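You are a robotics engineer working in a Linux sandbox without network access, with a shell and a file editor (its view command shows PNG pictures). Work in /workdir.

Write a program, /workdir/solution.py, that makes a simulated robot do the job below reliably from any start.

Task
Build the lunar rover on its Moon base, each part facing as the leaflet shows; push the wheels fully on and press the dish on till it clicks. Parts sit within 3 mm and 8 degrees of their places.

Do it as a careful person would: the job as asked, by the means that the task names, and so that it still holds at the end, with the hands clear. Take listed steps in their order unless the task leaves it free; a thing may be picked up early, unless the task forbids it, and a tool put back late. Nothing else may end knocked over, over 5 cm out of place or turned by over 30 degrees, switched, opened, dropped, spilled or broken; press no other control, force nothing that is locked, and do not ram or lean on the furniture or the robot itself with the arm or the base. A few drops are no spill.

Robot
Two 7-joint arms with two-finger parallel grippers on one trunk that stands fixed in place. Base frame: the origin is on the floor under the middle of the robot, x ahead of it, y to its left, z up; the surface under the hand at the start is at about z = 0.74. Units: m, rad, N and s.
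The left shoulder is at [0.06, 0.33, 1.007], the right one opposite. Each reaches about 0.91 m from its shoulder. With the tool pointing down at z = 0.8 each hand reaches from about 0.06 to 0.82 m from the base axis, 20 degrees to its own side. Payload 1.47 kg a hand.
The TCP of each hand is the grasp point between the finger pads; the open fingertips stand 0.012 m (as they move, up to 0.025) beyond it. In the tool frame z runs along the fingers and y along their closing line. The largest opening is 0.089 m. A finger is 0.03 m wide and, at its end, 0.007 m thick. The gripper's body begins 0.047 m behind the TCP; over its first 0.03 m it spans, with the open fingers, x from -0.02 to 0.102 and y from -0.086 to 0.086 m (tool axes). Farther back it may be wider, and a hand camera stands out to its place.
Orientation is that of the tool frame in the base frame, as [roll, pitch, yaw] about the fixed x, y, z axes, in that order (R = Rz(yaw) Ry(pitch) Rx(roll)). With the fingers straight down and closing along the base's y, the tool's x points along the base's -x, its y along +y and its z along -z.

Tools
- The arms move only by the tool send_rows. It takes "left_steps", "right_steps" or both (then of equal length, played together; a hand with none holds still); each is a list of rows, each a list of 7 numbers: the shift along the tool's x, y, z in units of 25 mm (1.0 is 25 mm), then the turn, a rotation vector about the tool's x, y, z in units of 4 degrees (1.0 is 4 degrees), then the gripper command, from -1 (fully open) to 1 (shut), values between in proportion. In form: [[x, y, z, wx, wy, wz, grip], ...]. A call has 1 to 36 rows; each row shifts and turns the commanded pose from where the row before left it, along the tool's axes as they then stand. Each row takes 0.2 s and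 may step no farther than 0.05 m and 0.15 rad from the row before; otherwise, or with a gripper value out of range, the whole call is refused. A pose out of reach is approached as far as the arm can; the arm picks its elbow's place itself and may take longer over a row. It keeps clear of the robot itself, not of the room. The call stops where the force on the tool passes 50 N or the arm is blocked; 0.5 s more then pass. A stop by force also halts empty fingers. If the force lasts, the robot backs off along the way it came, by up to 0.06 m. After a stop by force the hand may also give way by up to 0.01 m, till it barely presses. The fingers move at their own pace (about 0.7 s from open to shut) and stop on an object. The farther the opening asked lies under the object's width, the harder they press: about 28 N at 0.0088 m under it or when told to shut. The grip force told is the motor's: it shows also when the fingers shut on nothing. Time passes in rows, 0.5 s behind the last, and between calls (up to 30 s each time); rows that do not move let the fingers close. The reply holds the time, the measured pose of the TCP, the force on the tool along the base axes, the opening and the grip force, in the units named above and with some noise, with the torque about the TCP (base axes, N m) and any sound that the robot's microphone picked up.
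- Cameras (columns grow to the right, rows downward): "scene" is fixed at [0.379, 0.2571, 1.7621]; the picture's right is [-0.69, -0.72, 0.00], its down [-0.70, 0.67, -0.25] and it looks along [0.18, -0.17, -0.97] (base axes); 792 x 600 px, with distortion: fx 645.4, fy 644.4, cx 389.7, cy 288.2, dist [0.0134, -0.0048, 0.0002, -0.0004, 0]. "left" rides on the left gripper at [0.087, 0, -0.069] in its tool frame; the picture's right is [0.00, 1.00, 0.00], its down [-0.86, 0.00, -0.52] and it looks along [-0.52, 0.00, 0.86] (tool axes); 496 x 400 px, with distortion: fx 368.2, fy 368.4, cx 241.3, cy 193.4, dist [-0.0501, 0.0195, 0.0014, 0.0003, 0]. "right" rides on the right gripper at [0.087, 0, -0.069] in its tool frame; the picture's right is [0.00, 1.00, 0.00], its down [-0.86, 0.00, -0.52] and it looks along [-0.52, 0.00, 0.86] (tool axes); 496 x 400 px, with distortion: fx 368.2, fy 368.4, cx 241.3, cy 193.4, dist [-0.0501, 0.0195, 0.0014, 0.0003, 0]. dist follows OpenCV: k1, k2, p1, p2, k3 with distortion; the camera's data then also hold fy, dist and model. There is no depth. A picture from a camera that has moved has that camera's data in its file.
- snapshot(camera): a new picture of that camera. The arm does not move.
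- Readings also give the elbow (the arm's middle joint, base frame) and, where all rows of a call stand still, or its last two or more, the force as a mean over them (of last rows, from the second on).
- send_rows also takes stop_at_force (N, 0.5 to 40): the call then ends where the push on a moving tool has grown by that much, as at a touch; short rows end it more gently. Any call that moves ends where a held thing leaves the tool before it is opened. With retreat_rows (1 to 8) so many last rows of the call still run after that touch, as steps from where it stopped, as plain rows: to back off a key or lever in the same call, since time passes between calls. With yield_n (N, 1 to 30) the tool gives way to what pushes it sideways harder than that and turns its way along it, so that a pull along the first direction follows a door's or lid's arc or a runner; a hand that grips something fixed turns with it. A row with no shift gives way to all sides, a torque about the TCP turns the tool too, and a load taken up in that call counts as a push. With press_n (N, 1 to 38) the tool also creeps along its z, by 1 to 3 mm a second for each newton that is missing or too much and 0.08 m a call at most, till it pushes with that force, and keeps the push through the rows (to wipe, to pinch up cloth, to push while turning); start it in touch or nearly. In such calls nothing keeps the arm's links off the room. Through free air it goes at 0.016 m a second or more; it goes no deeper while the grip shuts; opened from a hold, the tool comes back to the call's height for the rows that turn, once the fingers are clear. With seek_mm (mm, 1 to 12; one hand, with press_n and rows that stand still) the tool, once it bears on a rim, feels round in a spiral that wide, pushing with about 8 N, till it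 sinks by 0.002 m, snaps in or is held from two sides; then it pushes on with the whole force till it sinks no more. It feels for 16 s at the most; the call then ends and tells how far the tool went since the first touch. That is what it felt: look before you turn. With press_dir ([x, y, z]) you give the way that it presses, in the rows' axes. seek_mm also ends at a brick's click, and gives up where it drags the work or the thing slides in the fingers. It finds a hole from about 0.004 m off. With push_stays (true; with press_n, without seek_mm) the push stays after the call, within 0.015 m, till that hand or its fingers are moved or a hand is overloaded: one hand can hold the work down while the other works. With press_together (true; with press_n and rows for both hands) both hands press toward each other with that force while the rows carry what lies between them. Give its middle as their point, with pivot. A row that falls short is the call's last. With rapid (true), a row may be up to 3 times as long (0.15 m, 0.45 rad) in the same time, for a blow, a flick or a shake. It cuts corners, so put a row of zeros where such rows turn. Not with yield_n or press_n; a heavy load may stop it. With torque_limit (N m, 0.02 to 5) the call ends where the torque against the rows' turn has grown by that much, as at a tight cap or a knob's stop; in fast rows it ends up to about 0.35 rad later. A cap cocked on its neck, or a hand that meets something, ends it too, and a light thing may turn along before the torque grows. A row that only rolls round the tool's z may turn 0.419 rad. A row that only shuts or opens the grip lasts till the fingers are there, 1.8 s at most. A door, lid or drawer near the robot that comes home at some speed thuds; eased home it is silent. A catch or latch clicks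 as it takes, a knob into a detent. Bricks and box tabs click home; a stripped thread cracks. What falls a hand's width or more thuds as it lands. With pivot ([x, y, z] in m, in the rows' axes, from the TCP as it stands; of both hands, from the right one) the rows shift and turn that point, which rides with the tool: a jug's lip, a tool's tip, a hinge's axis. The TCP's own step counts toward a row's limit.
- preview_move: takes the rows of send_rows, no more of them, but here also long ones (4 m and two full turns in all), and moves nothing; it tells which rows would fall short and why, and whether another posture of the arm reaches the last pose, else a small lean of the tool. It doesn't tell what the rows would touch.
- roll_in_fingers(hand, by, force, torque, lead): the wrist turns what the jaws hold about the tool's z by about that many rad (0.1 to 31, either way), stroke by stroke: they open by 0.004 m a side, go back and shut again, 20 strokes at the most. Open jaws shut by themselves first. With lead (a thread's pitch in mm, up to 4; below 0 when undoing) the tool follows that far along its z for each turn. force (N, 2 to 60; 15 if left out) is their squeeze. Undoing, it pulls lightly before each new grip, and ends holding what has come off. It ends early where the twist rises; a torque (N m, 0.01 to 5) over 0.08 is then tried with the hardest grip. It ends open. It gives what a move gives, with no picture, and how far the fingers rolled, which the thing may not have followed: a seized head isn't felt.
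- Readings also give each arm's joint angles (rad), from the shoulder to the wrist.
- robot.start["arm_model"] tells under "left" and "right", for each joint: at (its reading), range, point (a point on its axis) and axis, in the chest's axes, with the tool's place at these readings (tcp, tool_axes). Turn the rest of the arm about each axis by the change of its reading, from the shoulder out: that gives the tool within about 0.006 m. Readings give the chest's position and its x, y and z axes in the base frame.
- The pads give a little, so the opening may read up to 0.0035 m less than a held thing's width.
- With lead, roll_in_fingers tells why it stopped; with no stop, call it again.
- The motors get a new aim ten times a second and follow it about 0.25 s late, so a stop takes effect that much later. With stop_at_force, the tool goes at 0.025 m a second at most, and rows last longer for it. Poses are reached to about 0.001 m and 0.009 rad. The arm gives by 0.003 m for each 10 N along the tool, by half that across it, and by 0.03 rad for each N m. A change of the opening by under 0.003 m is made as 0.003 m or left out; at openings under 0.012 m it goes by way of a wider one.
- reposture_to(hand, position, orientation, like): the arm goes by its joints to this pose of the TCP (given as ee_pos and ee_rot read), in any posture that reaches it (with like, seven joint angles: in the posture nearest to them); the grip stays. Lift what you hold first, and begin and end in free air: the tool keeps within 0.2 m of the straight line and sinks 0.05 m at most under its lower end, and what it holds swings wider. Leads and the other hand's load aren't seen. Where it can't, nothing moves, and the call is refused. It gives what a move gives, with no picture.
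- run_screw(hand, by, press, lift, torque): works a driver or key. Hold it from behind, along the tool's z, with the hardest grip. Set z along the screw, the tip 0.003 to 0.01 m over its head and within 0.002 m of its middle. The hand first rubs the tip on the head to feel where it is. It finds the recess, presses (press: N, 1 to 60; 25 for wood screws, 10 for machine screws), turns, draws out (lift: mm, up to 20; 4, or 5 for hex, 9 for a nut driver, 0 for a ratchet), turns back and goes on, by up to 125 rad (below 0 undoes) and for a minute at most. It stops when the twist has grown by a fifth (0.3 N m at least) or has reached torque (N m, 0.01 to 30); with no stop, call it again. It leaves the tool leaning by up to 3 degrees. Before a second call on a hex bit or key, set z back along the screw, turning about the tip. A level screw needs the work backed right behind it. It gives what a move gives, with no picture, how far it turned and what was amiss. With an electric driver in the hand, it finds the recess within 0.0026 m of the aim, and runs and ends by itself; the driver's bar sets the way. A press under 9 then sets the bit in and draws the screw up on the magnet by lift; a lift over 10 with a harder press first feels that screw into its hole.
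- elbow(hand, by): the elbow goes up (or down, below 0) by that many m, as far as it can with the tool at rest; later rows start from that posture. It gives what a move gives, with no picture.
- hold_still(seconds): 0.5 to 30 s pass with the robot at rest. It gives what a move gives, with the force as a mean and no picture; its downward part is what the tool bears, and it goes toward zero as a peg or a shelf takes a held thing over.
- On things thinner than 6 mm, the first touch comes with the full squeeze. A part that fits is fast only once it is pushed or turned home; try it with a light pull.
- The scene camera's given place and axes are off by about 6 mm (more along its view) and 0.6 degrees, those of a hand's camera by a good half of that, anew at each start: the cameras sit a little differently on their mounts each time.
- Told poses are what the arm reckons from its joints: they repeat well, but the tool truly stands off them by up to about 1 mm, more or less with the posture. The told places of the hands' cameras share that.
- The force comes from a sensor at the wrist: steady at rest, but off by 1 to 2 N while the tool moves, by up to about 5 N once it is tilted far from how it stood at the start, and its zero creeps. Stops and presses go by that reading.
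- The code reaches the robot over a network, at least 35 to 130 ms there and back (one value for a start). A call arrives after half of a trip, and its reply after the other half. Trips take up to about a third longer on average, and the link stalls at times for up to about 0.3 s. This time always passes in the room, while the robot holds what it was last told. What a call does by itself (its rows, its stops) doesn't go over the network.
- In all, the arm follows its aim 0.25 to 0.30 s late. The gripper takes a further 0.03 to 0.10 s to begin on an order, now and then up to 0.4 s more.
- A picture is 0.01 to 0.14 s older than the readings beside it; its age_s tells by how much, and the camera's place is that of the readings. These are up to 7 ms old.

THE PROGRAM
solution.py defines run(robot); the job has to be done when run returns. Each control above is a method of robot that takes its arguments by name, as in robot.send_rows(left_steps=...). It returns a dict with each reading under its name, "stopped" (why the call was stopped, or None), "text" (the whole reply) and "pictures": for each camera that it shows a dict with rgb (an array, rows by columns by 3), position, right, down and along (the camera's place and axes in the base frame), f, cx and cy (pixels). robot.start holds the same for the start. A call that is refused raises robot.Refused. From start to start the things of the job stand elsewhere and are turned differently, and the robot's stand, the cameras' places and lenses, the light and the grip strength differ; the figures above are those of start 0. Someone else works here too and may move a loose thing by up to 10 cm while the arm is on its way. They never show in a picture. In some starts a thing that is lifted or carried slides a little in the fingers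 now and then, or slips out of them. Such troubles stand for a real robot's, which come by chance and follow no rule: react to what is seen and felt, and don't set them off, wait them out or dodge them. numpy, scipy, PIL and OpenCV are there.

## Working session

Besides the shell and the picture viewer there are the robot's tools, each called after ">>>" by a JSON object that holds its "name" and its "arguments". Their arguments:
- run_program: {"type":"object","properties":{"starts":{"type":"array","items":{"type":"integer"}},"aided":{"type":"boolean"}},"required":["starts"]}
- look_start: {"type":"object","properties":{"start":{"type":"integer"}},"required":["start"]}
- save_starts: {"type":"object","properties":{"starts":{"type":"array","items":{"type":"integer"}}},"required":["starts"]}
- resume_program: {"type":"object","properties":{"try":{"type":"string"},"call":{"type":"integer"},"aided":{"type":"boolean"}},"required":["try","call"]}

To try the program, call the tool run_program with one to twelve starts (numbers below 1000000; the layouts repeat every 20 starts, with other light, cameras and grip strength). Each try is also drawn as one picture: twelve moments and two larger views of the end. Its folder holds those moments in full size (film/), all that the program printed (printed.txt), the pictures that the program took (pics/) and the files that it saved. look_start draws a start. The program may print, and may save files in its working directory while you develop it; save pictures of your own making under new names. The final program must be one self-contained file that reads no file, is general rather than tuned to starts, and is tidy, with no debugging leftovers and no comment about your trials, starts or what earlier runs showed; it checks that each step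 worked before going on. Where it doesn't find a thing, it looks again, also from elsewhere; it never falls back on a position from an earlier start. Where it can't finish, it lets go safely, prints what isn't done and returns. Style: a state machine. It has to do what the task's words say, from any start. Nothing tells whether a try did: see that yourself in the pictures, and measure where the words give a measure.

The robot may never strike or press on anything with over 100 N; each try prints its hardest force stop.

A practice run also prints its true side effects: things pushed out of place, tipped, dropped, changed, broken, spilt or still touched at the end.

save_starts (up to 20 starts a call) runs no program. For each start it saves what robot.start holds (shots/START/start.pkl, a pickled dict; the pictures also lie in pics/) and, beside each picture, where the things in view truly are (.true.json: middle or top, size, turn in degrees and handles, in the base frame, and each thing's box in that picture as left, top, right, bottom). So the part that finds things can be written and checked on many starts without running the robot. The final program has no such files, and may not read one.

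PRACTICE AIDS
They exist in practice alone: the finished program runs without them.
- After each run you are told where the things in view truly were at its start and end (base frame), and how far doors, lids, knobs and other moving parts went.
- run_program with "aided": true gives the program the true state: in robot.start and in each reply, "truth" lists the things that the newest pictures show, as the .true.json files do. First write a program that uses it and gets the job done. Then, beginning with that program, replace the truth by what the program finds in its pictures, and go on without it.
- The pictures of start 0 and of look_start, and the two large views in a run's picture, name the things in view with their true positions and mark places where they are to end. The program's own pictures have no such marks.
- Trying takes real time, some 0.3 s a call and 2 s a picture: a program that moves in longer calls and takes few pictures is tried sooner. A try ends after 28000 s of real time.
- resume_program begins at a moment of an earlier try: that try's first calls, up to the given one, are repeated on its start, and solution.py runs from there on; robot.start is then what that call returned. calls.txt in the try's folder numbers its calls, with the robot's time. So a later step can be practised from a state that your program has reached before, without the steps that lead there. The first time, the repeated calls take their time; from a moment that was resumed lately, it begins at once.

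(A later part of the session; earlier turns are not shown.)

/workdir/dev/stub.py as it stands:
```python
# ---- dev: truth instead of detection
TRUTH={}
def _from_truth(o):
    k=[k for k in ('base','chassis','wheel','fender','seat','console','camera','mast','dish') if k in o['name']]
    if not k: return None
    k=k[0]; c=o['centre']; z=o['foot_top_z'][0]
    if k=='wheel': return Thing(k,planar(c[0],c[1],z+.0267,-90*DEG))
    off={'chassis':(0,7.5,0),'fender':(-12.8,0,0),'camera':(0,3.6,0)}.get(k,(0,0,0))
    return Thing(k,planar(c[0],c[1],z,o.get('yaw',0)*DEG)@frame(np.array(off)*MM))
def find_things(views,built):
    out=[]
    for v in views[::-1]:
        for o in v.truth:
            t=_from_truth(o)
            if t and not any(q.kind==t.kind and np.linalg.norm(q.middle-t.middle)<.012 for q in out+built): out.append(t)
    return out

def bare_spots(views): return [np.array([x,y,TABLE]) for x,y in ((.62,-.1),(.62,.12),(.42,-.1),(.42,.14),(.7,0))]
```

```bash
cd /workdir; wc -l dev/p[0-9]_*.py dev/tail.py; cat dev/build.sh
```

```text
  211 dev/p1_geom.py
  218 dev/p2_models.py
  167 dev/p3_view.py
  118 dev/p4_fit.py
  228 dev/p5_find.py
  189 dev/p6_arm.py
  222 dev/p7_plan.py
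  531 dev/p8_build.py
  100 dev/tail.py
 1984 total
#!/bin/bash
# build.sh            -> final solution.py ; build.sh tail.py stub.py x.py -> dev build
cd /workdir/dev
python3 - "$@" <<'P'
import glob,sys
parts=sorted(glob.glob('p[0-9]_*.py'))+sys.argv[1:]
open('../solution.py','w').write('\n\n\n'.join(open(p).read().strip('\n') for p in parts)+'\n')
P
python3 -m py_compile ../solution.py && wc -l ../solution.py
```

```bash
cd /workdir/dev; cat p8_build.py
```

```text
# ---------------------------------------------------------------- the job

SURVEY = {"left": ((0.44, 0.12, 5), (0.66, 0.14, 24), (0.66, 0.40, 22), (0.44, 0.42, 5)),  # x, y and slant
          "right": ((0.44, -0.05, 5), (0.66, -0.06, 24), (0.66, -0.29, 22), (0.44, -0.31, 5))}
IN_HAND = (3, 0.3, 3, 0.7, 5, 0.7)  # slack of a part between the fingers, in the tool's axes
SEEN = 0.3  # the least support of something that is there
GATE = 2.5 * MM  # how far before its stud, axle or socket a part is lined up
REAR_BOX, DISH_KNOB = np.array([7, 78, 51.6]) * MM, np.array([0, 0, 32.6]) * MM
MAX_SETBACKS, MAX_MOVES = 10, 50


class Builder:
    """The state machine: each state is a method that gives the next one."""

    def __init__(self, robot):
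        self.robot = robot
        self.arms = [Arm(robot, name) for name in ("left", "right")]
        self.places = leaflet()
        self.base = Thing("base", frame(EZ * TABLE))
        self.loose, self.doubts, self.spots, self.extent = [], [], [], None
        self.place = self.places[0]  # the leaflet's step in hand
        self.move = self.target = None  # the move in hand, and where it goes: that step's place or a bare spot
        self.held = None  # the pose of the held part in the tool's axes
        self.calibrated = set()
        self.surveys = self.moves = self.setbacks = self.misses = 0
        self.clicked = self.inspected = False

    def run(self):
        state = self.survey
        while state:
            try:
                state = state()
            except self.robot.Refused as refusal:
                again = self.survey if self.held is None else self.put_aside
                state = None if state == self.finish else self.setback(f"refused: {refusal}", again)

    def setback(self, reason, state):
        print(f"{self.place.kind}: {reason}")
        self.setbacks += 1
        if self.setbacks <= MAX_SETBACKS:
            return state
        return self.put_aside if self.held is not None and self.setbacks <= MAX_SETBACKS + 2 else self.finish

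    # ------------------------------------------------------------ what is known

    @property
    def built(self):
        return [place.part for place in self.places if place.part]

    def things(self, but=None):
        return [thing for thing in [self.base] + self.built + self.loose if thing is not but]

    def room(self, but=None):
        return Room(self.things(but), self.extent)

    def host(self, place):
        """The pose of what a place is on."""
        return next((thing.pose for thing in [self.base] + self.built if thing.kind == place.host), np.eye(4))

    def goal(self, place):
        return self.host(place) @ place.pose

    def seat(self, place):
        """The pose in which a part comes to rest in its place."""
        return self.goal(place) @ SAG.get(place.kind, np.eye(4))

    def way(self, place):
        return self.host(place)[:3, :3] @ place.way

    def error(self, place, pose):
        """How far a part at this pose is short of its place, off to the side of it, and turned from it."""
        middle, goal, way = SHAPES[place.kind].middle, self.goal(place), self.way(place)
        shift = apply(self.seat(place), middle) - apply(pose, middle)
        turn = rotvec(inverse(goal) @ pose @ min(symmetries(place.kind), key=lambda s: gap_between(goal, pose @ s)[1]))
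        if len(symmetries(place.kind)) > 1:
            turn = np.cross(turn, place.way)
        return shift @ way, np.linalg.norm(np.cross(shift, way)), np.linalg.norm(turn)

    def rover(self, kinds):
        """The parts of these kinds that are in their places, as one shape in the base's axes; and the others."""
        parts = [place.part for place in self.places if place.done] + [self.base]
        parts, shape = [part for part in parts if part.kind in kinds], Shape()
        for part in parts:
            shape.add(part.shape, inverse(self.base.pose) @ part.pose)
        return shape, [thing for thing in self.things() if thing not in parts]

    def move_rover(self, pose):
        change = planar(*pose[:2, 3], TABLE, yaw_of(pose)) @ inverse(self.base.pose)
        for thing in [self.base] + self.built:
            thing.pose = change @ thing.pose

    def forget(self, place):
        """A part isn't in its place, and so neither is what was on it."""
        place.part, place.done = None, False
        self.clicked &= place.kind != "dish"
        for other in self.places:
            if other.host == place.kind:
                self.forget(other)

    def other(self, arm):
        return next(item for item in self.arms if item is not arm)

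    # ------------------------------------------------------------ getting about

    def load(self, arm):
        return self.move.thing if self.held is not None and arm is self.move.arm else None

    def headroom(self, arm, pose, top):
        """How far a tool pose must rise for the hand and its load to pass over that height."""
        points = hand_corners(pose, arm.opening, arm.opening)
        if self.load(arm):
            points = np.r_[points, apply(pose @ self.held, self.move.thing.shape.cloud)]
        return max(0.0, top + 0.02 - points[:, 2].min())

    def cross(self, arm, goal, back):
        """Rises, and goes across to a pose that lies back from the goal just enough to clear all things."""
        if self.extent is None:
            return arm.glide(goal)
        room, start = self.room(self.load(arm)), arm.aim
        top = room.top_along(start[:3, 3], goal[:3, 3], 0.13)
        ends = [shifted(start, EZ * self.headroom(arm, start, top)),
                shifted(goal, back / back[2] * self.headroom(arm, goal, top))]
        overhangs = [room.overhang(pose) for pose in arm.path(arm.aim, ends)]
        lift = min(2 * (max(overhangs) - max(overhangs[0], overhangs[-1])), 0.06)
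        return arm.glide(*(shifted(end, EZ * lift) for end in ends), ends[1])

    def travel(self, arm, goal, back=EZ):
        """cross, and once more by way of a fresh posture if the arm's joints didn't allow it."""
        if self.cross(arm, goal, back):
            return True
        if arm.reply["stopped"]:
            return False
        arm.glide(shifted(arm.aim, EZ * max(0.0, arm.parking[2, 3] - arm.aim[2, 3])))
        arm.unwind()
        return self.cross(arm, goal, back)

    def make_way(self, arm):
        """Parks the other arm; tells whether it is out of the way."""
        other = self.other(arm)
        return gap_between(other.aim, other.parking)[0] < 0.02 or self.travel(other, other.parking)

    def look_from(self, arm, tool):
        self.make_way(arm)
        arm.set_grip(OPEN)
        self.travel(arm, tool)
        return arm.look()

    def tool_for(self, back):
        """The tool's pose for the held part to stand that far short of where it goes."""
        goal = shifted(self.goal(self.target), -self.way(self.target) * back)
        planned = self.move.end @ self.move.grip.pose
        return min(goal @ symmetries(self.target.kind) @ inverse(self.held),
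                   key=lambda tool: gap_between(tool, planned)[1])

    def let_go(self):
        """Opens a little, backs off, opens wide and looks."""
        arm, thing = self.move.arm, self.move.thing
        thing.pose, self.held = arm.tool @ self.held, None
        arm.spread(min(arm.opening + 2 * RELEASE + MM, OPEN))
        top = Room(self.things() + [thing], self.extent).top_along(arm.aim[:3, 3], arm.aim[:3, 3], 0.07)
        back = max(0.05, (self.headroom(arm, arm.aim, top) - 0.015) / -arm.aim[2, 2])
        arm.glide(arm.aim @ frame(-EZ * back), pace=0.01)
        arm.spread(OPEN)
        return arm.look()

    # ------------------------------------------------------------ measuring

    def find_rover(self, view, slack, others=()):
        """The base's pose by the chassis and the parts on its studs; None if they don't show there."""
        body, rest = self.rover(("chassis", "fender", "seat", "console", "camera"))
        rest = [thing for thing in rest if thing in self.built] + list(others)
        pose, support = locate(body, self.base.pose, view, slack, rest, reach=36, turns=(-3, -1.5, 0, 1.5, 3), tries=2)
        plausible = gap_between(pose, self.base.pose)[0] < 3 * MM or painted(body, pose, view, rest)[0] > 0.7
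        return pose if support > SEEN and plausible else None

    def measure_rover(self, view, others=()):
        pose = self.find_rover(view, STANDING, others)
        if pose is not None:
            self.move_rover(pose)
        return pose is not None

    def measure_held(self, view):
        """Follows the held part if it has slid; tells whether it is seen between the fingers."""
        thing, pads = self.move.thing, view.tool @ frame(EZ * (finger_reach(view.opening) - 8 * MM))
        thing.pose = view.tool @ self.held
        if view.opening < EMPTY:
            return False
        pose, support = locate_in(pads, thing, view, IN_HAND, reach=45, turns=range(-36, 37, 4), axis=pads[:3, 1],
                                  depths=range(-12, 13, 4), tries=3)
        pose = nearest_like(thing.kind, pose, thing.pose)
        moved = np.linalg.norm(view.project(apply(pose, thing.shape.cloud)) - view.project(thing.cloud), axis=1)
        if support > SEEN and moved.mean() > 2:
            thing.pose, self.held = pose, inverse(view.tool) @ pose
        return support > SEEN

    def measure_host(self, view):
        """Finds what the held part goes on, in the same picture as the part."""
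        thing = self.move.thing
        if self.target.host == "base":
            view = self.other(self.move.arm).look()
            seen, support = locate(thing.shape, thing.pose, view, (4, 4, 0.1, 0.1, 0.1, 1), reach=8)
            pose, backing = locate(self.base.shape, self.base.pose, view, STANDING, [Thing(thing.kind, seen)])
            if min(support, backing) > SEEN:
                self.move_rover(thing.pose @ inverse(seen) @ pose)
            return min(support, backing) > SEEN
        if self.target.host and not self.measure_rover(view, [thing]):
            return False
        if self.target.host == "mast":
            mast = self.built[-1]
            mast.pose = locate(mast.shape, mast.pose, view, (0.4, 0.4, 0.3, 1.5, 1.5, 1), [thing], reach=6)[0]
        return True

    def judge(self, place, pose, support):
        """Takes note of how a part was seen to sit in its place."""
        short, aside, turn = self.error(place, pose)
        place.done = support > SEEN and np.hypot(short, aside) < 2.5 * MM and turn < 7.5 * DEG
        place.part.pose = pose if support > SEEN and not place.done else self.seat(place)

    # ------------------------------------------------------------ planning

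    def site(self, arm, place, options, but):
        watch = self.base.middle if place.host else None
        return Site(arm, place.kind, [self.goal(place)], self.room(but), RELEASE, options, watch)

    def plan(self, place, things, limit=MAX_COST):
        """The cheapest move of one of these things to a place, or None."""
        move, options = None, grips(place.kind)
        for arm in self.arms:
            target = self.site(arm, place, options, place.part)
            for thing in things:
                source = Site(arm, thing.kind, [thing.pose], self.room(thing), SPREAD, options)
                move = best_move(arm, thing, source, target, move.cost if move else limit) or move
        return move

    def asides(self, kind, rest):
        """Places on the bare table where a part could lie that way."""
        reach = np.linalg.norm(apply(rest, SHAPES[kind].cloud)[:, :2], axis=1).max()
        room, spots = self.room(self.move.thing if self.held is not None else None), []
        for spot in self.spots:
            if (len(spots) < 4 and all(np.linalg.norm(spot - other) > 0.07 for other in spots)
                    and np.linalg.norm(room.cloud[:, :2] - spot[:2], axis=1).min() > reach + 0.01):
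                spots.append(spot)
        yaws = (0, 90) if kind == "wheel" else range(0, 360, 90)
        return [Place(kind, None, planar(*spot, yaw * DEG) @ rest, -EZ, 0.015) for spot in spots for yaw in yaws]

    def plan_relay(self, place, things):
        """A move to a bare spot from where a part can go on to its place, or else one that sets it more upright."""
        best, limit = (None, None), np.inf
        for rest in rests(place.kind):
            for aside in self.asides(place.kind, rest):
                move = self.plan(aside, things, min(limit, MAX_COST))
                if move:
                    onward = self.plan(place, [Thing(place.kind, aside.pose)])
                    righted = rest[2, 2] - move.thing.pose[2, 2]
                    cost = move.cost + (onward.cost if onward else 200 - 50 * righted if righted > 0.3 else np.inf)
                    if cost < limit:
                        best, limit = (move, aside), cost
            if limit < 100:
                break
        return best

    def replan(self, targets):
        """Picks the place that the part goes to most easily as it is now held; tells whether there is any."""
        grip, limit = Grip(inverse(self.held), self.move.grip.width, 0), MAX_COST
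        for target in targets:
            cost, end = self.site(self.move.arm, target, [grip], self.move.thing).best(0, limit)
            if end is not None:
                limit, self.target, self.move.grip, self.move.end = cost, target, grip, end
        return limit < MAX_COST

    # ------------------------------------------------------------ states

    def survey(self):
        """Looks over the whole table, from other places each time, and lists what lies there."""
        views, shift = [], self.surveys % 3
        self.surveys += 1
        for arm in self.arms:
            own = [self.look_from(arm, arm.viewpoint((x, y + 0.05 * shift * arm.side, TABLE), 0.42, 25 * DEG,
                                                     (slant + 4 * shift) * DEG)) for x, y, slant in SURVEY[arm.name]]
            eye = None if arm.name in self.calibrated else calibrate(own)
            if eye is not None:
                arm.eye = eye
                self.calibrated.add(arm.name)
            for view in own:
                view.eye = arm.eye
            views += own
        overview = Overview(views)
        model = Thing("base", np.eye(4), self.rover(SHAPES)[0])
        found = overview.search([model], [(TABLE, np.ones_like(overview.table))], 1, [], [])
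        if not found:
            return self.setback("the base isn't found", self.survey)
        self.move_rover(found[0].pose)
        wanted = Counter(place.kind for place in self.places if not place.part)
        self.loose = overview.loose_parts(wanted, [self.base] + self.built, self.doubts)
        self.spots = overview.spots()
        if self.extent is None:
            self.extent = np.concatenate([thing.cloud for thing in self.things()])
        return self.choose

    def choose(self):
        """Takes the leaflet's next step and plans which arm brings which part."""
        self.place = next((place for place in self.places if not place.done), self.places[-1])
        self.moves += 1
        if self.moves > MAX_MOVES or self.setbacks > MAX_SETBACKS:
            return self.finish
        if self.place.done:
            return self.press if not self.clicked else self.finish if self.inspected else self.inspect
        alike = [place for place in self.places if place.kind == self.place.kind and not place.done]
        things = [thing for thing in self.loose if thing.kind == self.place.kind]
        askew = [place for place in alike if place.part]
        if askew:
            alike, things = askew[:1], [askew[0].part]
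        if not things:
            return self.setback("not found", self.survey)
        plans = [(self.plan(place, things), place) for place in alike]
        self.move, self.place = max(plans, key=lambda plan: plan[0].cost if plan[0] else -1)
        self.target, self.misses, self.inspected = self.place, 0, False
        if not self.move:
            self.move, self.target = self.plan_relay(self.place, things)
        if not self.move:
            self.doubts += things
            return self.setback("no way to bring it", self.inspect if askew else self.survey)
        return self.approach

    def approach(self):
        """Goes over the part and looks whether it lies as thought."""
        arm, thing = self.move.arm, self.move.thing
        tool = self.move.start @ self.move.grip.pose
        arm.set_grip(OPEN)
        if not (self.make_way(arm) and self.travel(arm, tool, -tool[:3, 2])):
            return self.setback("the hand didn't get there", self.survey)
        pose, score = closer_look(thing, arm.look(), self.things(thing))
        if score < SURE[thing.kind]:
            self.doubts.append(thing)
            if thing is self.place.part:
                self.forget(self.place)
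            return self.setback("not where it was", self.survey)
        shift, turn = gap_between(thing.pose, pose)
        self.move.start, thing.pose = pose @ inverse(thing.pose) @ self.move.start, pose
        return self.grasp if shift < 0.008 and turn < 10 * DEG else self.choose

    def grasp(self):
        """Comes down round the part, grips it, and sees how it sits in the fingers."""
        arm, thing, grip = self.move.arm, self.move.thing, self.move.grip
        tool = self.move.start @ grip.pose
        above = shifted(tool, -tool[:3, 2] * (arm.aim[2, 3] - tool[2, 3]) / -tool[2, 2])
        arm.set_grip(grip.opening(SPREAD))
        arm.glide(above, above, above)
        if not arm.glide(tool, pace=0.005, stop_at_force=4):
            arm.glide(above)
            return self.setback("the fingers met something", self.survey)
        arm.settle(tool)
        arm.spread(0)
        view = arm.look()
        thing.pose = shifted(self.move.start, view.tool[:3, 1] * (view.tool[:3, 1] @ (view.tool - tool)[:3, 3]))
        pose, support = locate_in(frame(thing.middle), thing, view, (3, 3, 0.1, 0.1, 0.1, 3), reach=8)
        if support < SEEN or not -3.5 * MM < view.opening - grip.width < 2 * MM:
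            arm.spread(grip.opening(SPREAD))
            arm.glide(above)
            self.doubts.append(thing)
            return self.setback("the grip failed", self.survey if thing in self.loose else self.inspect)
        thing.pose, self.held = pose, inverse(view.tool) @ pose
        if thing in self.loose:
            self.loose.remove(thing)
            return self.carry
        self.forget(self.place)
        short, aside, turn = self.error(self.place, pose)
        on_its_way = self.target is self.place and short < self.place.depth and aside < 3 * MM and turn < 20 * DEG
        return self.insert if on_its_way else self.carry

    def carry(self):
        """Takes the part to above where it goes; for the chassis, which hides its socket, the other hand watches."""
        arm, watcher = self.move.arm, self.other(self.move.arm)
        self.make_way(arm)
        if not self.travel(arm, self.tool_for(self.target.depth + GATE)):
            return self.setback("the way was cut short", self.put_aside)
        if self.target.host == "base":
            tool = lookout(watcher, self.base.middle, 0.40, 45, self.room(), arm.balls(arm.aim))
            if tool is None or not self.travel(watcher, tool):
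                return self.setback("the other hand can't watch", self.put_aside)
        return self.align

    def align(self):
        """Looks and corrects until the part stands right before where it goes."""
        arm = self.move.arm
        for _ in range(5):
            view = arm.look()
            if not self.measure_held(view):
                return self.setback("not seen in the fingers", self.put_aside)
            if not self.measure_host(view):
                return self.setback("its place isn't where it was", self.put_aside)
            shift, turn = gap_between(inverse(self.held), self.move.grip.pose)
            if shift > 5 * MM or turn > 5 * DEG:
                return self.setback("slid in the fingers", self.carry if self.replan([self.target]) else self.put_aside)
            gate = self.tool_for(self.target.depth + GATE)
            near = gap_between(gate, arm.tool)[0] < 2 * MM
            if not near:
                arm.glide(shifted(gate, EZ * max(0.0, arm.aim[2, 3] - gate[2, 3])))
            if not arm.glide(gate, pace=0.004, stop_at_force=3):
                return self.setback("met something on the way down", self.carry)
            if near or not self.target.host:
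                break
        arm.settle(gate)
        return self.insert if self.target.host else self.set_down

    def insert(self):
        """Slides the part home, giving way to the side where it catches; a wheel is pushed up to its collar."""
        arm, way, depth, zero = self.move.arm, self.way(self.target), self.target.depth, self.move.arm.force
        seated, beyond = (2.5, 3.5 * MM) if self.target.kind == "wheel" else (1.2, -0.6 * MM)
        sight = (arm.aim @ MOUNT)[:3, 2]
        dither = unit(sight - sight @ way * way) * (0, 1.5, -1.5)[self.misses % 3] * MM
        home = shifted(self.tool_for(0), dither)
        arm.glide(shifted(arm.aim, dither), shifted(home, -way * 0.5 * MM), pace=0.001, stop_at_force=2.5)
        nearest, stalls = np.inf, 0
        while stalls < 7 and arm.opening > EMPTY:
            short, force = way @ (home - arm.tool)[:3, 3], arm.force - zero
            resistance = -way @ force
            if short < -beyond or (short < min(0.3 * depth, 2.5 * MM + stalls * MM) and resistance > seated):
                return self.release
            nearest, stalls = (short, 0) if short < nearest - 0.7 * MM else (nearest, stalls + 1)
            ahead = 0 if resistance > 3.5 else 2 if resistance < 1 and 4 * MM < short < depth - 4 * MM else 0.8
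            aside = force + resistance * way
            arm.send([shifted(arm.aim, (way * ahead + aside * 0.5 / max(1.0, np.linalg.norm(aside))) * MM)])
        arm.glide(shifted(arm.aim, -way * (depth + GATE - way @ (home - arm.tool)[:3, 3])), pace=0.003)
        self.misses += 1
        return self.setback("didn't go on", self.align if self.misses < 4 else self.put_aside)

    def release(self):
        """Lets go, backs off and looks whether the part sits in its place."""
        thing, place = self.move.thing, self.place
        view = self.let_go()
        if place.host != "base":
            self.measure_rover(view, [thing])
        fit = locate(thing.shape, self.seat(place), view, (2, 2, 2, 3, 3, 3), self.things(), reach=20)
        place.part = thing
        self.judge(place, *fit)
        if not place.done:
            return self.setback("doesn't seem to sit right", self.inspect)
        self.setbacks = 0
        return self.choose

    def put_aside(self):
        """Takes a part that can't go on as it is held back to where it lay, or to a bare spot."""
        arm, kind = self.move.arm, self.move.thing.kind
        self.misses += 1
        if arm.opening < EMPTY:
            self.held = None
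            return self.survey
        self.make_way(arm)
        choices = [self.asides(kind, rest) for rest in rests(kind)]
        if Thing(kind, self.move.start).cloud[:, 2].min() < FLOORS[1] + 2 * MM:
            choices.insert(0, [Place(kind, None, self.move.start, -EZ, 0.015)])
        if any(self.replan(targets) for targets in choices):
            self.travel(arm, self.tool_for(self.target.depth + GATE))
        else:
            self.travel(arm, shifted(arm.aim, (self.move.start - arm.aim @ self.held)[:3, 3]))
        return self.set_down

    def set_down(self):
        """Lowers the part until it touches, lets go and looks how it lies."""
        arm, thing = self.move.arm, self.move.thing
        drop = apply(arm.tool @ self.held, thing.shape.cloud)[:, 2].min() - TABLE
        arm.glide(shifted(arm.aim, -EZ * (drop + 2 * MM)), pace=0.002, stop_at_force=2)
        view = self.let_go()
        if self.misses:
            return self.survey
        thing.pose = shifted(thing.pose, EZ * (TABLE - thing.cloud[:, 2].min()))
        thing.pose, score = closer_look(thing, view, self.things())
        self.loose.append(thing)
        return self.choose if score > SURE[thing.kind] else self.survey

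    def press(self):
        """One hand keeps the rover's rear down while the other presses the dish until it clicks."""
        chassis = self.built[0]
        points = [apply(chassis.pose, REAR_BOX), apply(self.built[-1].pose, DISH_KNOB)]
        _, tools, arms = min(((*best_pair(arms, points, self.room()), arms) for arms in (self.arms, self.arms[::-1])),
                             key=lambda option: option[0])
        if tools is None or not self.make_way(arms[0]):
            return self.setback("can't be reached with both hands", self.finish)
        ready = True
        for arm, tool in zip(arms, inverse(chassis.pose) @ tools):
            arm.set_grip(0)
            ready = (ready and self.travel(arm, chassis.pose @ tool) and self.measure_rover(arm.look())
                     and arm.touch(chassis.pose @ tool))
        self.clicked, self.inspected = ready and press_down(*arms), False
        for arm in arms[::-1]:
            self.travel(arm, arm.parking)
        return self.inspect if self.clicked else self.setback("didn't click", self.inspect if ready else self.survey)

    def inspect(self):
        """Looks at the rover from two sides and judges every part on it afresh."""
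        views = []
        for arm in self.arms:
            tool = lookout(arm, self.base.middle + EZ * 0.04, 0.3, 42, self.room(), roll=70 * DEG)
            view = self.look_from(arm, arm.home if tool is None else tool)
            if self.places[0].done:
                pose = self.find_rover(view, (4, 4, 1, 1, 1, 3))
            else:
                pose, support = locate(self.base.shape, self.base.pose, view, STANDING, self.built)
                pose = pose if support > SEEN else None
            if pose is not None:
                view.tool = self.base.pose @ inverse(pose) @ view.tool
                views.append(view)
        if not views:
            if not self.places[0].done:
                self.forget(self.places[0])
            return self.setback("the rover isn't where it was", self.survey)
        for place in self.places:
            if place.part and not (place.done and place.host == "base"):
                pose, support, shown = seen_in_place(Thing(place.kind, self.seat(place)), views, self.things(place.part))
                if shown > 0.2:
                    self.judge(place, pose, support)
                    if support <= SEEN:
                        self.forget(place)
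        self.inspected = True
        missing = Counter(place.kind for place in self.places if not place.part)
        return self.survey if missing - Counter(thing.kind for thing in self.loose) else self.choose

    def finish(self):
        """Tells what is left undone and takes the hands clear."""
        undone = [place.kind for place in self.places if not place.done] + ["the dish's click"] * (not self.clicked)
        print("Not done: " + ", ".join(undone) if undone else "The rover is built.")
        if self.held is not None:
            self.set_down()
        self.make_way(self.arms[0])
        for arm in self.arms:
            self.travel(arm, arm.home)


def run(robot):
    Builder(robot).run()
```

```bash
cd /workdir/dev; cat p6_arm.py p7_plan.py
```

```text
# ---------------------------------------------------------------- the arms

UPPER_ARM, FOREARM = 0.298, 0.351
GIVE = 0.3 * MM  # how far the arm gives for each newton
MAX_PRESS = 39  # N
HAND_BALLS = np.array([(0, 0, 0, 25), (0, 0, -40, 45), (0, 40, -85, 45), (0, -40, -85, 45), (80, 0, -70, 35),
                       (0, 0, -140, 50), (0, 0, -195, 50), (0, 0, -247, 55)]) * MM


def pointing(swing, spin):
    """The tool's axes when it is headed by spin and then leant from straight down by swing."""
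    return rot(swing) @ rot(EZ * spin) @ DOWN


def swing_of(poses):
    axis = np.cross(-EZ, poses[..., :3, 2])
    return unit(axis) * np.arctan2(np.linalg.norm(axis, axis=-1), -poses[..., 2, 2])[..., None]


def spin_of(poses):
    upright = np.swapaxes(rot(swing_of(poses)), -1, -2) @ poses[..., :3, :3] @ DOWN
    return np.arctan2(upright[..., 1, 0], upright[..., 0, 0])


class Arm:
    """One arm with its gripper and camera. Rows are steps from the pose last asked for: that is aim."""

    def __init__(self, robot, name):
        self.robot, self.name, self.reply = robot, name, robot.start
        self.side = 1 if name == "left" else -1
        self.shoulder = np.array([0.06, 0.33 * self.side, self.reply["chest position"][2]])
        self.aim = self.home = self.tool
        self.spin = self.side * ((self.side * spin_of(self.aim) + np.pi / 2) % (2 * np.pi) - np.pi / 2)
        self.grip = -1.0
        self.eye = np.eye(4)
        self.zero = np.zeros(3)  # what the wrist read before its last touch

    def read(self, what):
        return np.array(self.reply[f"{self.name}_{what}"], float)

    @property
    def tool(self):
        return frame(self.read("ee_pos"), Rotation.from_euler("xyz", self.read("ee_rot")).as_matrix())

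    @property
    def opening(self):
        return float(self.read("opening"))

    @property
    def force(self):
        return self.read("wrist_force")

    def wrist(self, poses):
        """Where the wrist is for these tool poses, seen from the shoulder."""
        along = poses[..., :3, 2]
        back = self.shoulder - (poses[..., :3, 3] - 0.247 * along)
        return 0.076 * unit(back - np.sum(back * along, -1, keepdims=True) * along) - back

    def balls(self, pose):
        """Hand and forearm at a tool pose, as balls: their middles and radii."""
        wrist = self.wrist(pose)
        reach, out = np.linalg.norm(wrist), unit(wrist)
        ahead = (reach ** 2 + UPPER_ARM ** 2 - FOREARM ** 2) / (2 * reach)
        elbow = ahead * out + np.sqrt(max(UPPER_ARM ** 2 - ahead ** 2, 0)) * unit(EZ - out[2] * out)
        return (np.r_[apply(pose, HAND_BALLS[:, :3]), self.shoulder + np.linspace(wrist, elbow, 6)],
                np.r_[HAND_BALLS[:, 3], np.full(6, 0.06)])

    def posture(self, poses):
        """For tool poses: how far the wrist is from the shoulder, its roll from one stop, and the spin for that."""
        out = self.wrist(poses)
        bearing = np.arctan2(out[..., 1], out[..., 0])
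        roll = (self.side * (spin_of(poses) - bearing)) % (2 * np.pi)
        return np.linalg.norm(out, axis=-1), roll, bearing + self.side * roll

    def row(self, start, end):
        twist = twist_of(inverse(start) @ end)
        return [*(twist[:3] / 0.025).tolist(), *(twist[3:] / (4 * DEG)).tolist(), self.grip]

    def send(self, poses, **options):
        """Goes through the poses, a row to each; tells whether it got to the last."""
        for first in range(0, len(poses), 36):
            chain = [self.aim] + poses[first:first + 36]
            rows = [self.row(start, end) for start, end in zip(chain, chain[1:])]
            self.reply = self.robot.send_rows(**{f"{self.name}_steps": rows}, **options)
            distance, angle = gap_between(chain[-1], self.tool)
            arrived = not self.reply["stopped"] and distance < 4 * MM and angle < 2.5 * DEG
            self.aim = chain[-1] @ nudge(twist_of(inverse(chain[-1]) @ self.tool) * (0.5 if arrived else 1.0))
            for pose in chain:
                self.spin += wrap(spin_of(pose) - self.spin)
            self.spin += wrap(spin_of(self.aim) - self.spin)
            if not arrived:
                return False
        return True

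    def path(self, start, goals, pace=0.035):
        """Poses in straight lines through the goals, turning the way round that the wrist allows."""
        poses, spin = [], self.spin if start is self.aim else self.posture(start)[2]
        for goal in goals:
            turn = wrap(spin_of(goal) - spin)
            if abs(turn) > 10 * DEG:
                turn = self.posture(goal)[2] - spin
            shift, lean = goal[:3, 3] - start[:3, 3], swing_of(goal) - swing_of(start)
            count = int(max(np.linalg.norm(shift) / pace, (abs(turn) + np.linalg.norm(lean)) / 0.145)) + 1
            for share in np.arange(1, count + 1) / count:
                axes = pointing(swing_of(start) + share * lean, spin + share * turn)
                poses.append(frame(start[:3, 3] + share * shift, axes))
            poses.append(goal)
            start, spin = goal, spin + turn
        return poses

    def glide(self, *goals, pace=0.035, **options):
        return self.send(self.path(self.aim, goals, pace), **options)

    def unwind(self):
        """Goes by the joints to the parking place, in the usual posture."""
        _, roll, spin = self.posture(self.parking)
        angles = Rotation.from_matrix(self.parking[:3, :3]).as_euler("xyz")
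        self.reply = self.robot.reposture_to(hand=self.name, position=self.parking[:3, 3].tolist(),
                                             orientation=angles.tolist(),
                                             like=[float(roll - self.side * spin), 0, 0, 2.3, 0, 0.9, float(roll - np.pi)])
        self.aim, self.spin = self.tool, spin

    def settle(self, goal):
        """Takes out the last millimetre by what the arm reads."""
        for _ in range(2):
            distance, angle = gap_between(goal, self.tool)
            if distance > 0.6 * MM or angle > 0.7 * DEG:
                self.aim = self.tool
                self.send([goal])

    def touch(self, goal):
        """Comes straight down on something that should be met at the goal; tells whether it is felt there."""
        self.glide(shifted(goal, EZ * (self.aim[2, 3] - goal[2, 3])))
        self.zero = self.force
        self.glide(shifted(goal, EZ * 2 * MM), pace=0.003, stop_at_force=2)
        for _ in range(9):
            if self.force[2] - self.zero[2] > 0.9:
                return self.tool[2, 3] - goal[2, 3] < 5 * MM
            self.send([shifted(self.aim, -EZ * 0.7 * MM)])
        return False

        """The fingers go that far apart with the next rows; 0 grips."""
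        self.grip = float(np.clip(1 - 2 * opening / OPEN, -1, 1))

    def spread(self, opening):
        self.set_grip(opening)
        self.send([self.aim])

    def look(self):
        self.reply = self.robot.hold_still(seconds=0.5)
        picture = self.robot.snapshot(camera=self.name)["pictures"][self.name]
        return View(picture, self.read("ee_pos"), self.opening, self.eye)

    def viewpoint(self, target, distance, roll, slant):
        """The tool pose whose camera looks at the target from that far, slant off straight down."""
        out = np.array(target) - self.shoulder
        heading = np.arctan2(out[1], out[0]) + self.side * roll
        camera = rot(EZ * heading) @ rot(EY * (CAMERA_PITCH - slant)) @ DOWN @ MOUNT[:3, :3]
        return frame(target - distance * camera[:, 2], camera) @ inverse(MOUNT)

    @property
    def parking(self):
        return frame((0.28, 0.50 * self.side, 1.02), pointing((0, 0, 0), self.side * 90 * DEG))


def push(arms, shifts, rows=1):
    """Shifts several hands at once; tells whether a click was heard."""
    steps = {f"{arm.name}_steps": [arm.row(arm.tool, shifted(arm.tool, shift / rows))] * rows
             for arm, shift in zip(arms, shifts)}
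    reply = arms[0].robot.send_rows(**steps)
    for arm in arms:
        arm.reply = reply
        arm.aim = arm.tool
    return any(sound in str(reply.get("heard")) for sound in ("click", "snap"))


def press_down(holder, presser):
    """Presses harder step by step until it clicks, the holder keeping the balance; tells whether it clicked."""
    arms, lowest, clicked = (holder, presser), presser.tool[2, 3] - 7 * MM, False
    for _ in range(50):
        hold, load = (arm.force - arm.zero for arm in arms)
        if clicked or load[2] > MAX_PRESS or presser.tool[2, 3] < lowest:
            break
        steps = np.clip((0.6 * load[2] + 3.5 - hold[2]) * GIVE, -0.5 * MM, MM), 0.7 * MM * (hold[2] > 0.5 * load[2])
        clicked = push(arms, [force * (1, 1, 0) * GIVE / 4 - EZ * step for force, step in zip((hold, load), steps)])
    push(arms, [EZ * (arm.force - arm.zero)[2] * GIVE for arm in arms], rows=8)
    push(arms, [EZ * 0.024] * 2, rows=8)
    return clicked
# ---------------------------------------------------------------- grips and their planning

# Where each part can be held: closing axis, middle of the grip (mm), width (mm), and a cost.
HOLDS = {
    "chassis": [(EX, (0, -6, 30), 84.8, 0)],
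    "wheel": [(EY, (0, 0, 0), 53.4, 0), (EX, (0, 0, 20), 17.2, 4)],
    "fender": [(EX, (12.8, 0, 26.5), 40.4, 0), (EY, (-1, 0, 23), 21.8, 1)],
    "seat": [(EY, (0, 14.2, 40), 5.6, 0), (EY, (0, 0.2, 14.2), 33.4, 1), (EX, (0, 14, 36), 33.4, 2)],
    "console": [(EY, (0, 0, 34), 15.6, 0), (EX, (0, 0, 34), 27.5, 0.5)],
    "camera": [(EX, (0, 2, 32), 15.4, 0), (EY, (0, -3.5, 30), 34.4, 2)],
    "mast": [(EY, (0, 0, 28), 11.8, 0)],
    "dish": [(EY, (0, 0, 29), 12, 0), (EY, (0, 0, 19.5), 54, 12)],
}
SPREAD = 5 * MM  # how far each finger stands off a part before the grip
RELEASE = 3.5 * MM  # and after it
MAX_STRETCH = 0.63
MAX_COST = 40
HAND_GAP = 0.04  # the least room between the two arms


@dataclass(eq=False)
class Grip:
    """The tool's pose in a part's axes, the width held, and how poor a grip that is."""
    pose: np.ndarray
    width: float
    cost: float

    def opening(self, gap):
        return min(max(self.width + 2 * gap, 0.014), OPEN)


def box_distance(points, low, high):
    return np.linalg.norm(np.maximum(np.maximum(low - points, points - high), 0), axis=1).min(initial=1.0)


def hand_boxes(width, opening):
    """The room that the hand takes while it comes in open and shuts: boxes in the tool's axes, for y > 0."""
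    tip, inner, outer = finger_reach(width) + MM, width / 2, opening / 2
    return np.array([[(-0.016, inner, -0.050), (0.016, outer + 0.008, tip)],
                     [(-0.009, inner, -0.050), (0.009, outer + 0.016, tip - 0.012)],
                     [(-0.020, inner, -0.050), (0.020, outer + 0.038, tip - 0.045)],
                     [(-0.048, 0, -0.300), (0.045, 0.075, -0.042)],
                     [(0.045, 0, -0.100), (0.106, 0.025, -0.046)]])


def hand_corners(tool, width, opening):
    boxes = hand_boxes(width, opening)
    corners = [boxes[:, (i, j, k), (0, 1, 2)] for i in (0, 1) for j in (0, 1) for k in (0, 1)]
    return apply(tool, np.concatenate([corner * (1, side, 1) for corner in corners for side in (-1, 1)]))


@lru_cache(None)
def grips(kind):
    """All the ways to hold a part: the fingers leant about the closing axis, shifted, deep or shallow."""
    found = []
    for (axis, middle, width, cost), sign, lean in product(HOLDS[kind], (1, -1), np.arange(-180, 180, 10)):
        closing, width = sign * axis, width * MM
        along = rot(closing * lean * DEG) @ -EZ
        axes = np.array([np.cross(closing, along), closing, along]).T
        local = (SHAPES[kind].cloud - np.array(middle) * MM) @ axes
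        wider = local[np.abs(local[:, 1]) > width / 2 + 0.6 * MM] / MM
        for depth, shift in product((4, 7, 10, 13), (0, -7, 7, -11, 11)):
            if local[:, 2].min() / MM < depth - 62 and kind != "chassis":
                continue
            if np.any((np.abs(wider[:, 0] - shift) < 17) & (np.abs(wider[:, 2] - depth + 18) < 20)):
                continue
            tcp = np.array(middle) * MM + axes @ (shift * MM, 0, depth * MM - finger_reach(width))
            weakness = max(0, 10 - depth) ** 2 / 12 + shift ** 2 / 70
            found.append(Grip(frame(tcp, axes), width, cost + weakness))
    return found


class Room:
    """What the hand must keep clear of: the things seen, the table, and whatever stands behind them."""

    def __init__(self, things, extent):
        self.cloud = np.concatenate([np.zeros((0, 3))] + [thing.cloud for thing in things])
        self.backs = np.array([(np.cos(angle), np.sin(angle), -0.55) for angle in (0, 15 * DEG)])
        self.limits = (extent[:, :2] @ self.backs[:, :2].T).max(0) + 0.025 + self.backs[:, 2] * TABLE
        self.floor = FLOORS[1]

    def around(self, points, radius=0.15):
        """The part of the room round something that stands at these points."""
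        room = copy(self)
        room.cloud = self.cloud[np.linalg.norm(self.cloud[:, :2] - points.mean(0)[:2], axis=1) < radius]
        room.floor = min(self.floor, points[:, 2].min())
        return room

    def clearance(self, tool, width, opening):
        corners = hand_corners(tool, width, opening)
        lowest = corners[:, 2].min()
        points = apply(inverse(tool), self.cloud[self.cloud[:, 2] > lowest - 6 * MM])
        points[:, 1] = np.abs(points[:, 1])
        return min(lowest - self.floor, *(box_distance(points, *box) for box in hand_boxes(width, opening)))

    def overhang(self, tool):
        """How far the hand's camera stands out over where nothing has been looked at."""
        return max(0.0, (self.backs @ apply(tool, (0.105, 0, -0.05)) - self.limits).max())

    def top_along(self, start, end, radius):
        """The height of the tallest thing within radius of a line."""
        way, points = (end - start)[:2], self.cloud[:, :2] - start[:2]
        share = np.clip(points @ way / max(way @ way, 1e-9), 0, 1)
        near = np.linalg.norm(points - share[:, None] * way, axis=1) < radius
        return self.cloud[near, 2].max(initial=TABLE + 0.03)


def strain(arm, tools):
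    """How hard these tool poses are for an arm; infinite where it can't take them."""
    lean = np.arccos(np.clip(-tools[..., 2, 2], -1, 1)) / DEG
    cost = np.full(lean.shape, np.inf)
    upright = lean < 52
    if upright.any():
        stretch, roll, _ = arm.posture(tools[upright])
        from_stop = np.minimum(roll, 2 * np.pi - roll) / DEG
        radius = np.linalg.norm(arm.wrist(tools[upright])[:, :2], axis=1)
        nearest = (tools[upright, 0] @ np.c_[HAND_BALLS[:, :3], np.ones(len(HAND_BALLS))].T).min(1)
        cost[upright] = np.where((stretch < MAX_STRETCH) & (radius > 0.17) & (from_stop > 7), 0, np.inf) + (
            lean[upright] / 10 + (lean[upright] / 25) ** 2 + (np.maximum(stretch - 0.59, 0) / 0.02) ** 2
            + (np.maximum(0.26 - radius, 0) / 0.02) ** 2 + (np.maximum(0.27 - nearest, 0) / 0.015) ** 2
            + np.maximum(25 - from_stop, 0) ** 2 / 150)
    return cost


class Site:
    """One end of a move: the poses that a part has or may take there, and what they cost with each grip."""

    def __init__(self, arm, kind, poses, room, gap, options, watch=None):
        self.room, self.gap, self.options = room.around(Thing(kind, poses[0]).cloud), gap, options
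        self.poses = (np.array(poses)[:, None] @ symmetries(kind)).reshape(-1, 4, 4)
        self.tools = self.poses @ np.array([grip.pose for grip in options])[:, None]
        self.costs = strain(arm, self.tools)
        if watch is not None:
            seen = self.tools[..., :2, 3] + 0.05 * self.tools[..., :2, 0]
            self.costs += np.linalg.norm(seen - watch[:2], axis=-1) / 0.04
        self.bounds = self.costs.min(1)

    def best(self, index, limit):
        """The least cost of a grip here, and the part's pose for it."""
        grip, pose = self.options[index], None
        for k in np.argsort(self.costs[index]):
            if self.costs[index, k] >= limit:
                break
            tool = self.tools[index, k]
            clear = self.room.clearance(tool, grip.width, grip.opening(self.gap)) / MM
            cost = self.costs[index, k] + max(0, 5 - clear) ** 2 / 2.5 + self.room.overhang(tool) / 0.004
            if clear > 1 and cost < limit:
                limit, pose = cost, self.poses[k]
        return (np.inf, None) if pose is None else (limit, pose)


@dataclass(eq=False)
class Move:
    """A part taken by one arm with one grip from one pose to another."""
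    arm: Arm
    thing: Thing
    grip: Grip
    start: np.ndarray
    end: np.ndarray
    cost: float


def best_move(arm, thing, source, target, limit=np.inf):
    """The cheapest move between two sites, or None."""
    own = np.array([grip.cost for grip in source.options])
    bounds, move = own + source.bounds + target.bounds, None
    for index in np.argsort(bounds)[:250]:
        if bounds[index] >= limit:
            break
        placing, end = target.best(index, limit - own[index] - source.bounds[index])
        if end is None:
            continue
        picking, start = source.best(index, limit - own[index] - placing)
        if start is not None:
            limit = own[index] + picking + placing
            move = Move(arm, thing, source.options[index], start, end, limit)
    return move


def touches(arm, point, room):
    """The best tool poses that set the shut fingertips on a point from above, each with its cost."""
    room, found = room.around(point[None]), []
    for spin, axis, lean in product(range(0, 360, 20), (EX, EY), range(-40, 41, 10)):
        axes = rot(EZ * spin * DEG) @ DOWN @ rot(axis * lean * DEG)
        edge = np.r_[-np.sign(axes[2, :2].round(3)) * (0.014, 0.007), finger_reach(0)]
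        tool = frame(point - axes @ edge, axes)
        cost = strain(arm, tool[None])[0] + room.overhang(tool) / 0.004
        if cost < np.inf and (lean or axis is EX) and room.clearance(shifted(tool, EZ * 8 * MM), 0, 0) > 3 * MM:
            found.append((cost, tool))
    return sorted(found, key=lambda touch: touch[0])[:120]


def separation(balls, others):
    return (np.linalg.norm(balls[0][:, None] - others[0], axis=2) - balls[1][:, None] - others[1]).min()


def passes(arm, goal, others, gap):
    """Whether an arm keeps that gap to the other arm's balls all the way from its parking place to a goal."""
    return all(separation(arm.balls(pose), others) > gap for pose in arm.path(arm.parking, [goal]))


def best_pair(arms, points, room):
    """The cheapest way for two arms to touch a point each, one after the other: its cost and the tool poses."""
    options = [[(cost, tool, arm.balls(tool)) for cost, tool in touches(arm, point, room)]
               for arm, point in zip(arms, points)]
    pairs = [(one[0] + other[0] + (max(0, 0.07 - separation(one[2], other[2])) / 0.012) ** 2, one, other)
             for one, other in product(*options)]
    for cost, one, other in sorted(pairs, key=lambda pair: pair[0])[:1500]:
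        if separation(one[2], other[2]) > HAND_GAP and passes(arms[1], shifted(other[1], EZ * 0.03), one[2], HAND_GAP):
            return cost, (one[1], other[1])
    return np.inf, None


def lookout(arm, target, distance, slant, room, others=None, roll=0):
    """The easiest tool pose for a look at a target, clear of the other arm's balls; None if there is none."""
    options = list(product(np.arange(15, 350, 10) * DEG, (0, 6, 12)))
    tools = np.array([arm.viewpoint(target, distance, turn, (slant - less) * DEG) for turn, less in options])
    costs = strain(arm, tools) + [abs(turn - roll) + less / 3 for turn, less in options]
    for k in np.argsort(costs):
        if costs[k] < np.inf and not room.overhang(tools[k]) and (not others or passes(arm, tools[k], others, 0.06)):
            return tools[k]
    return None
```

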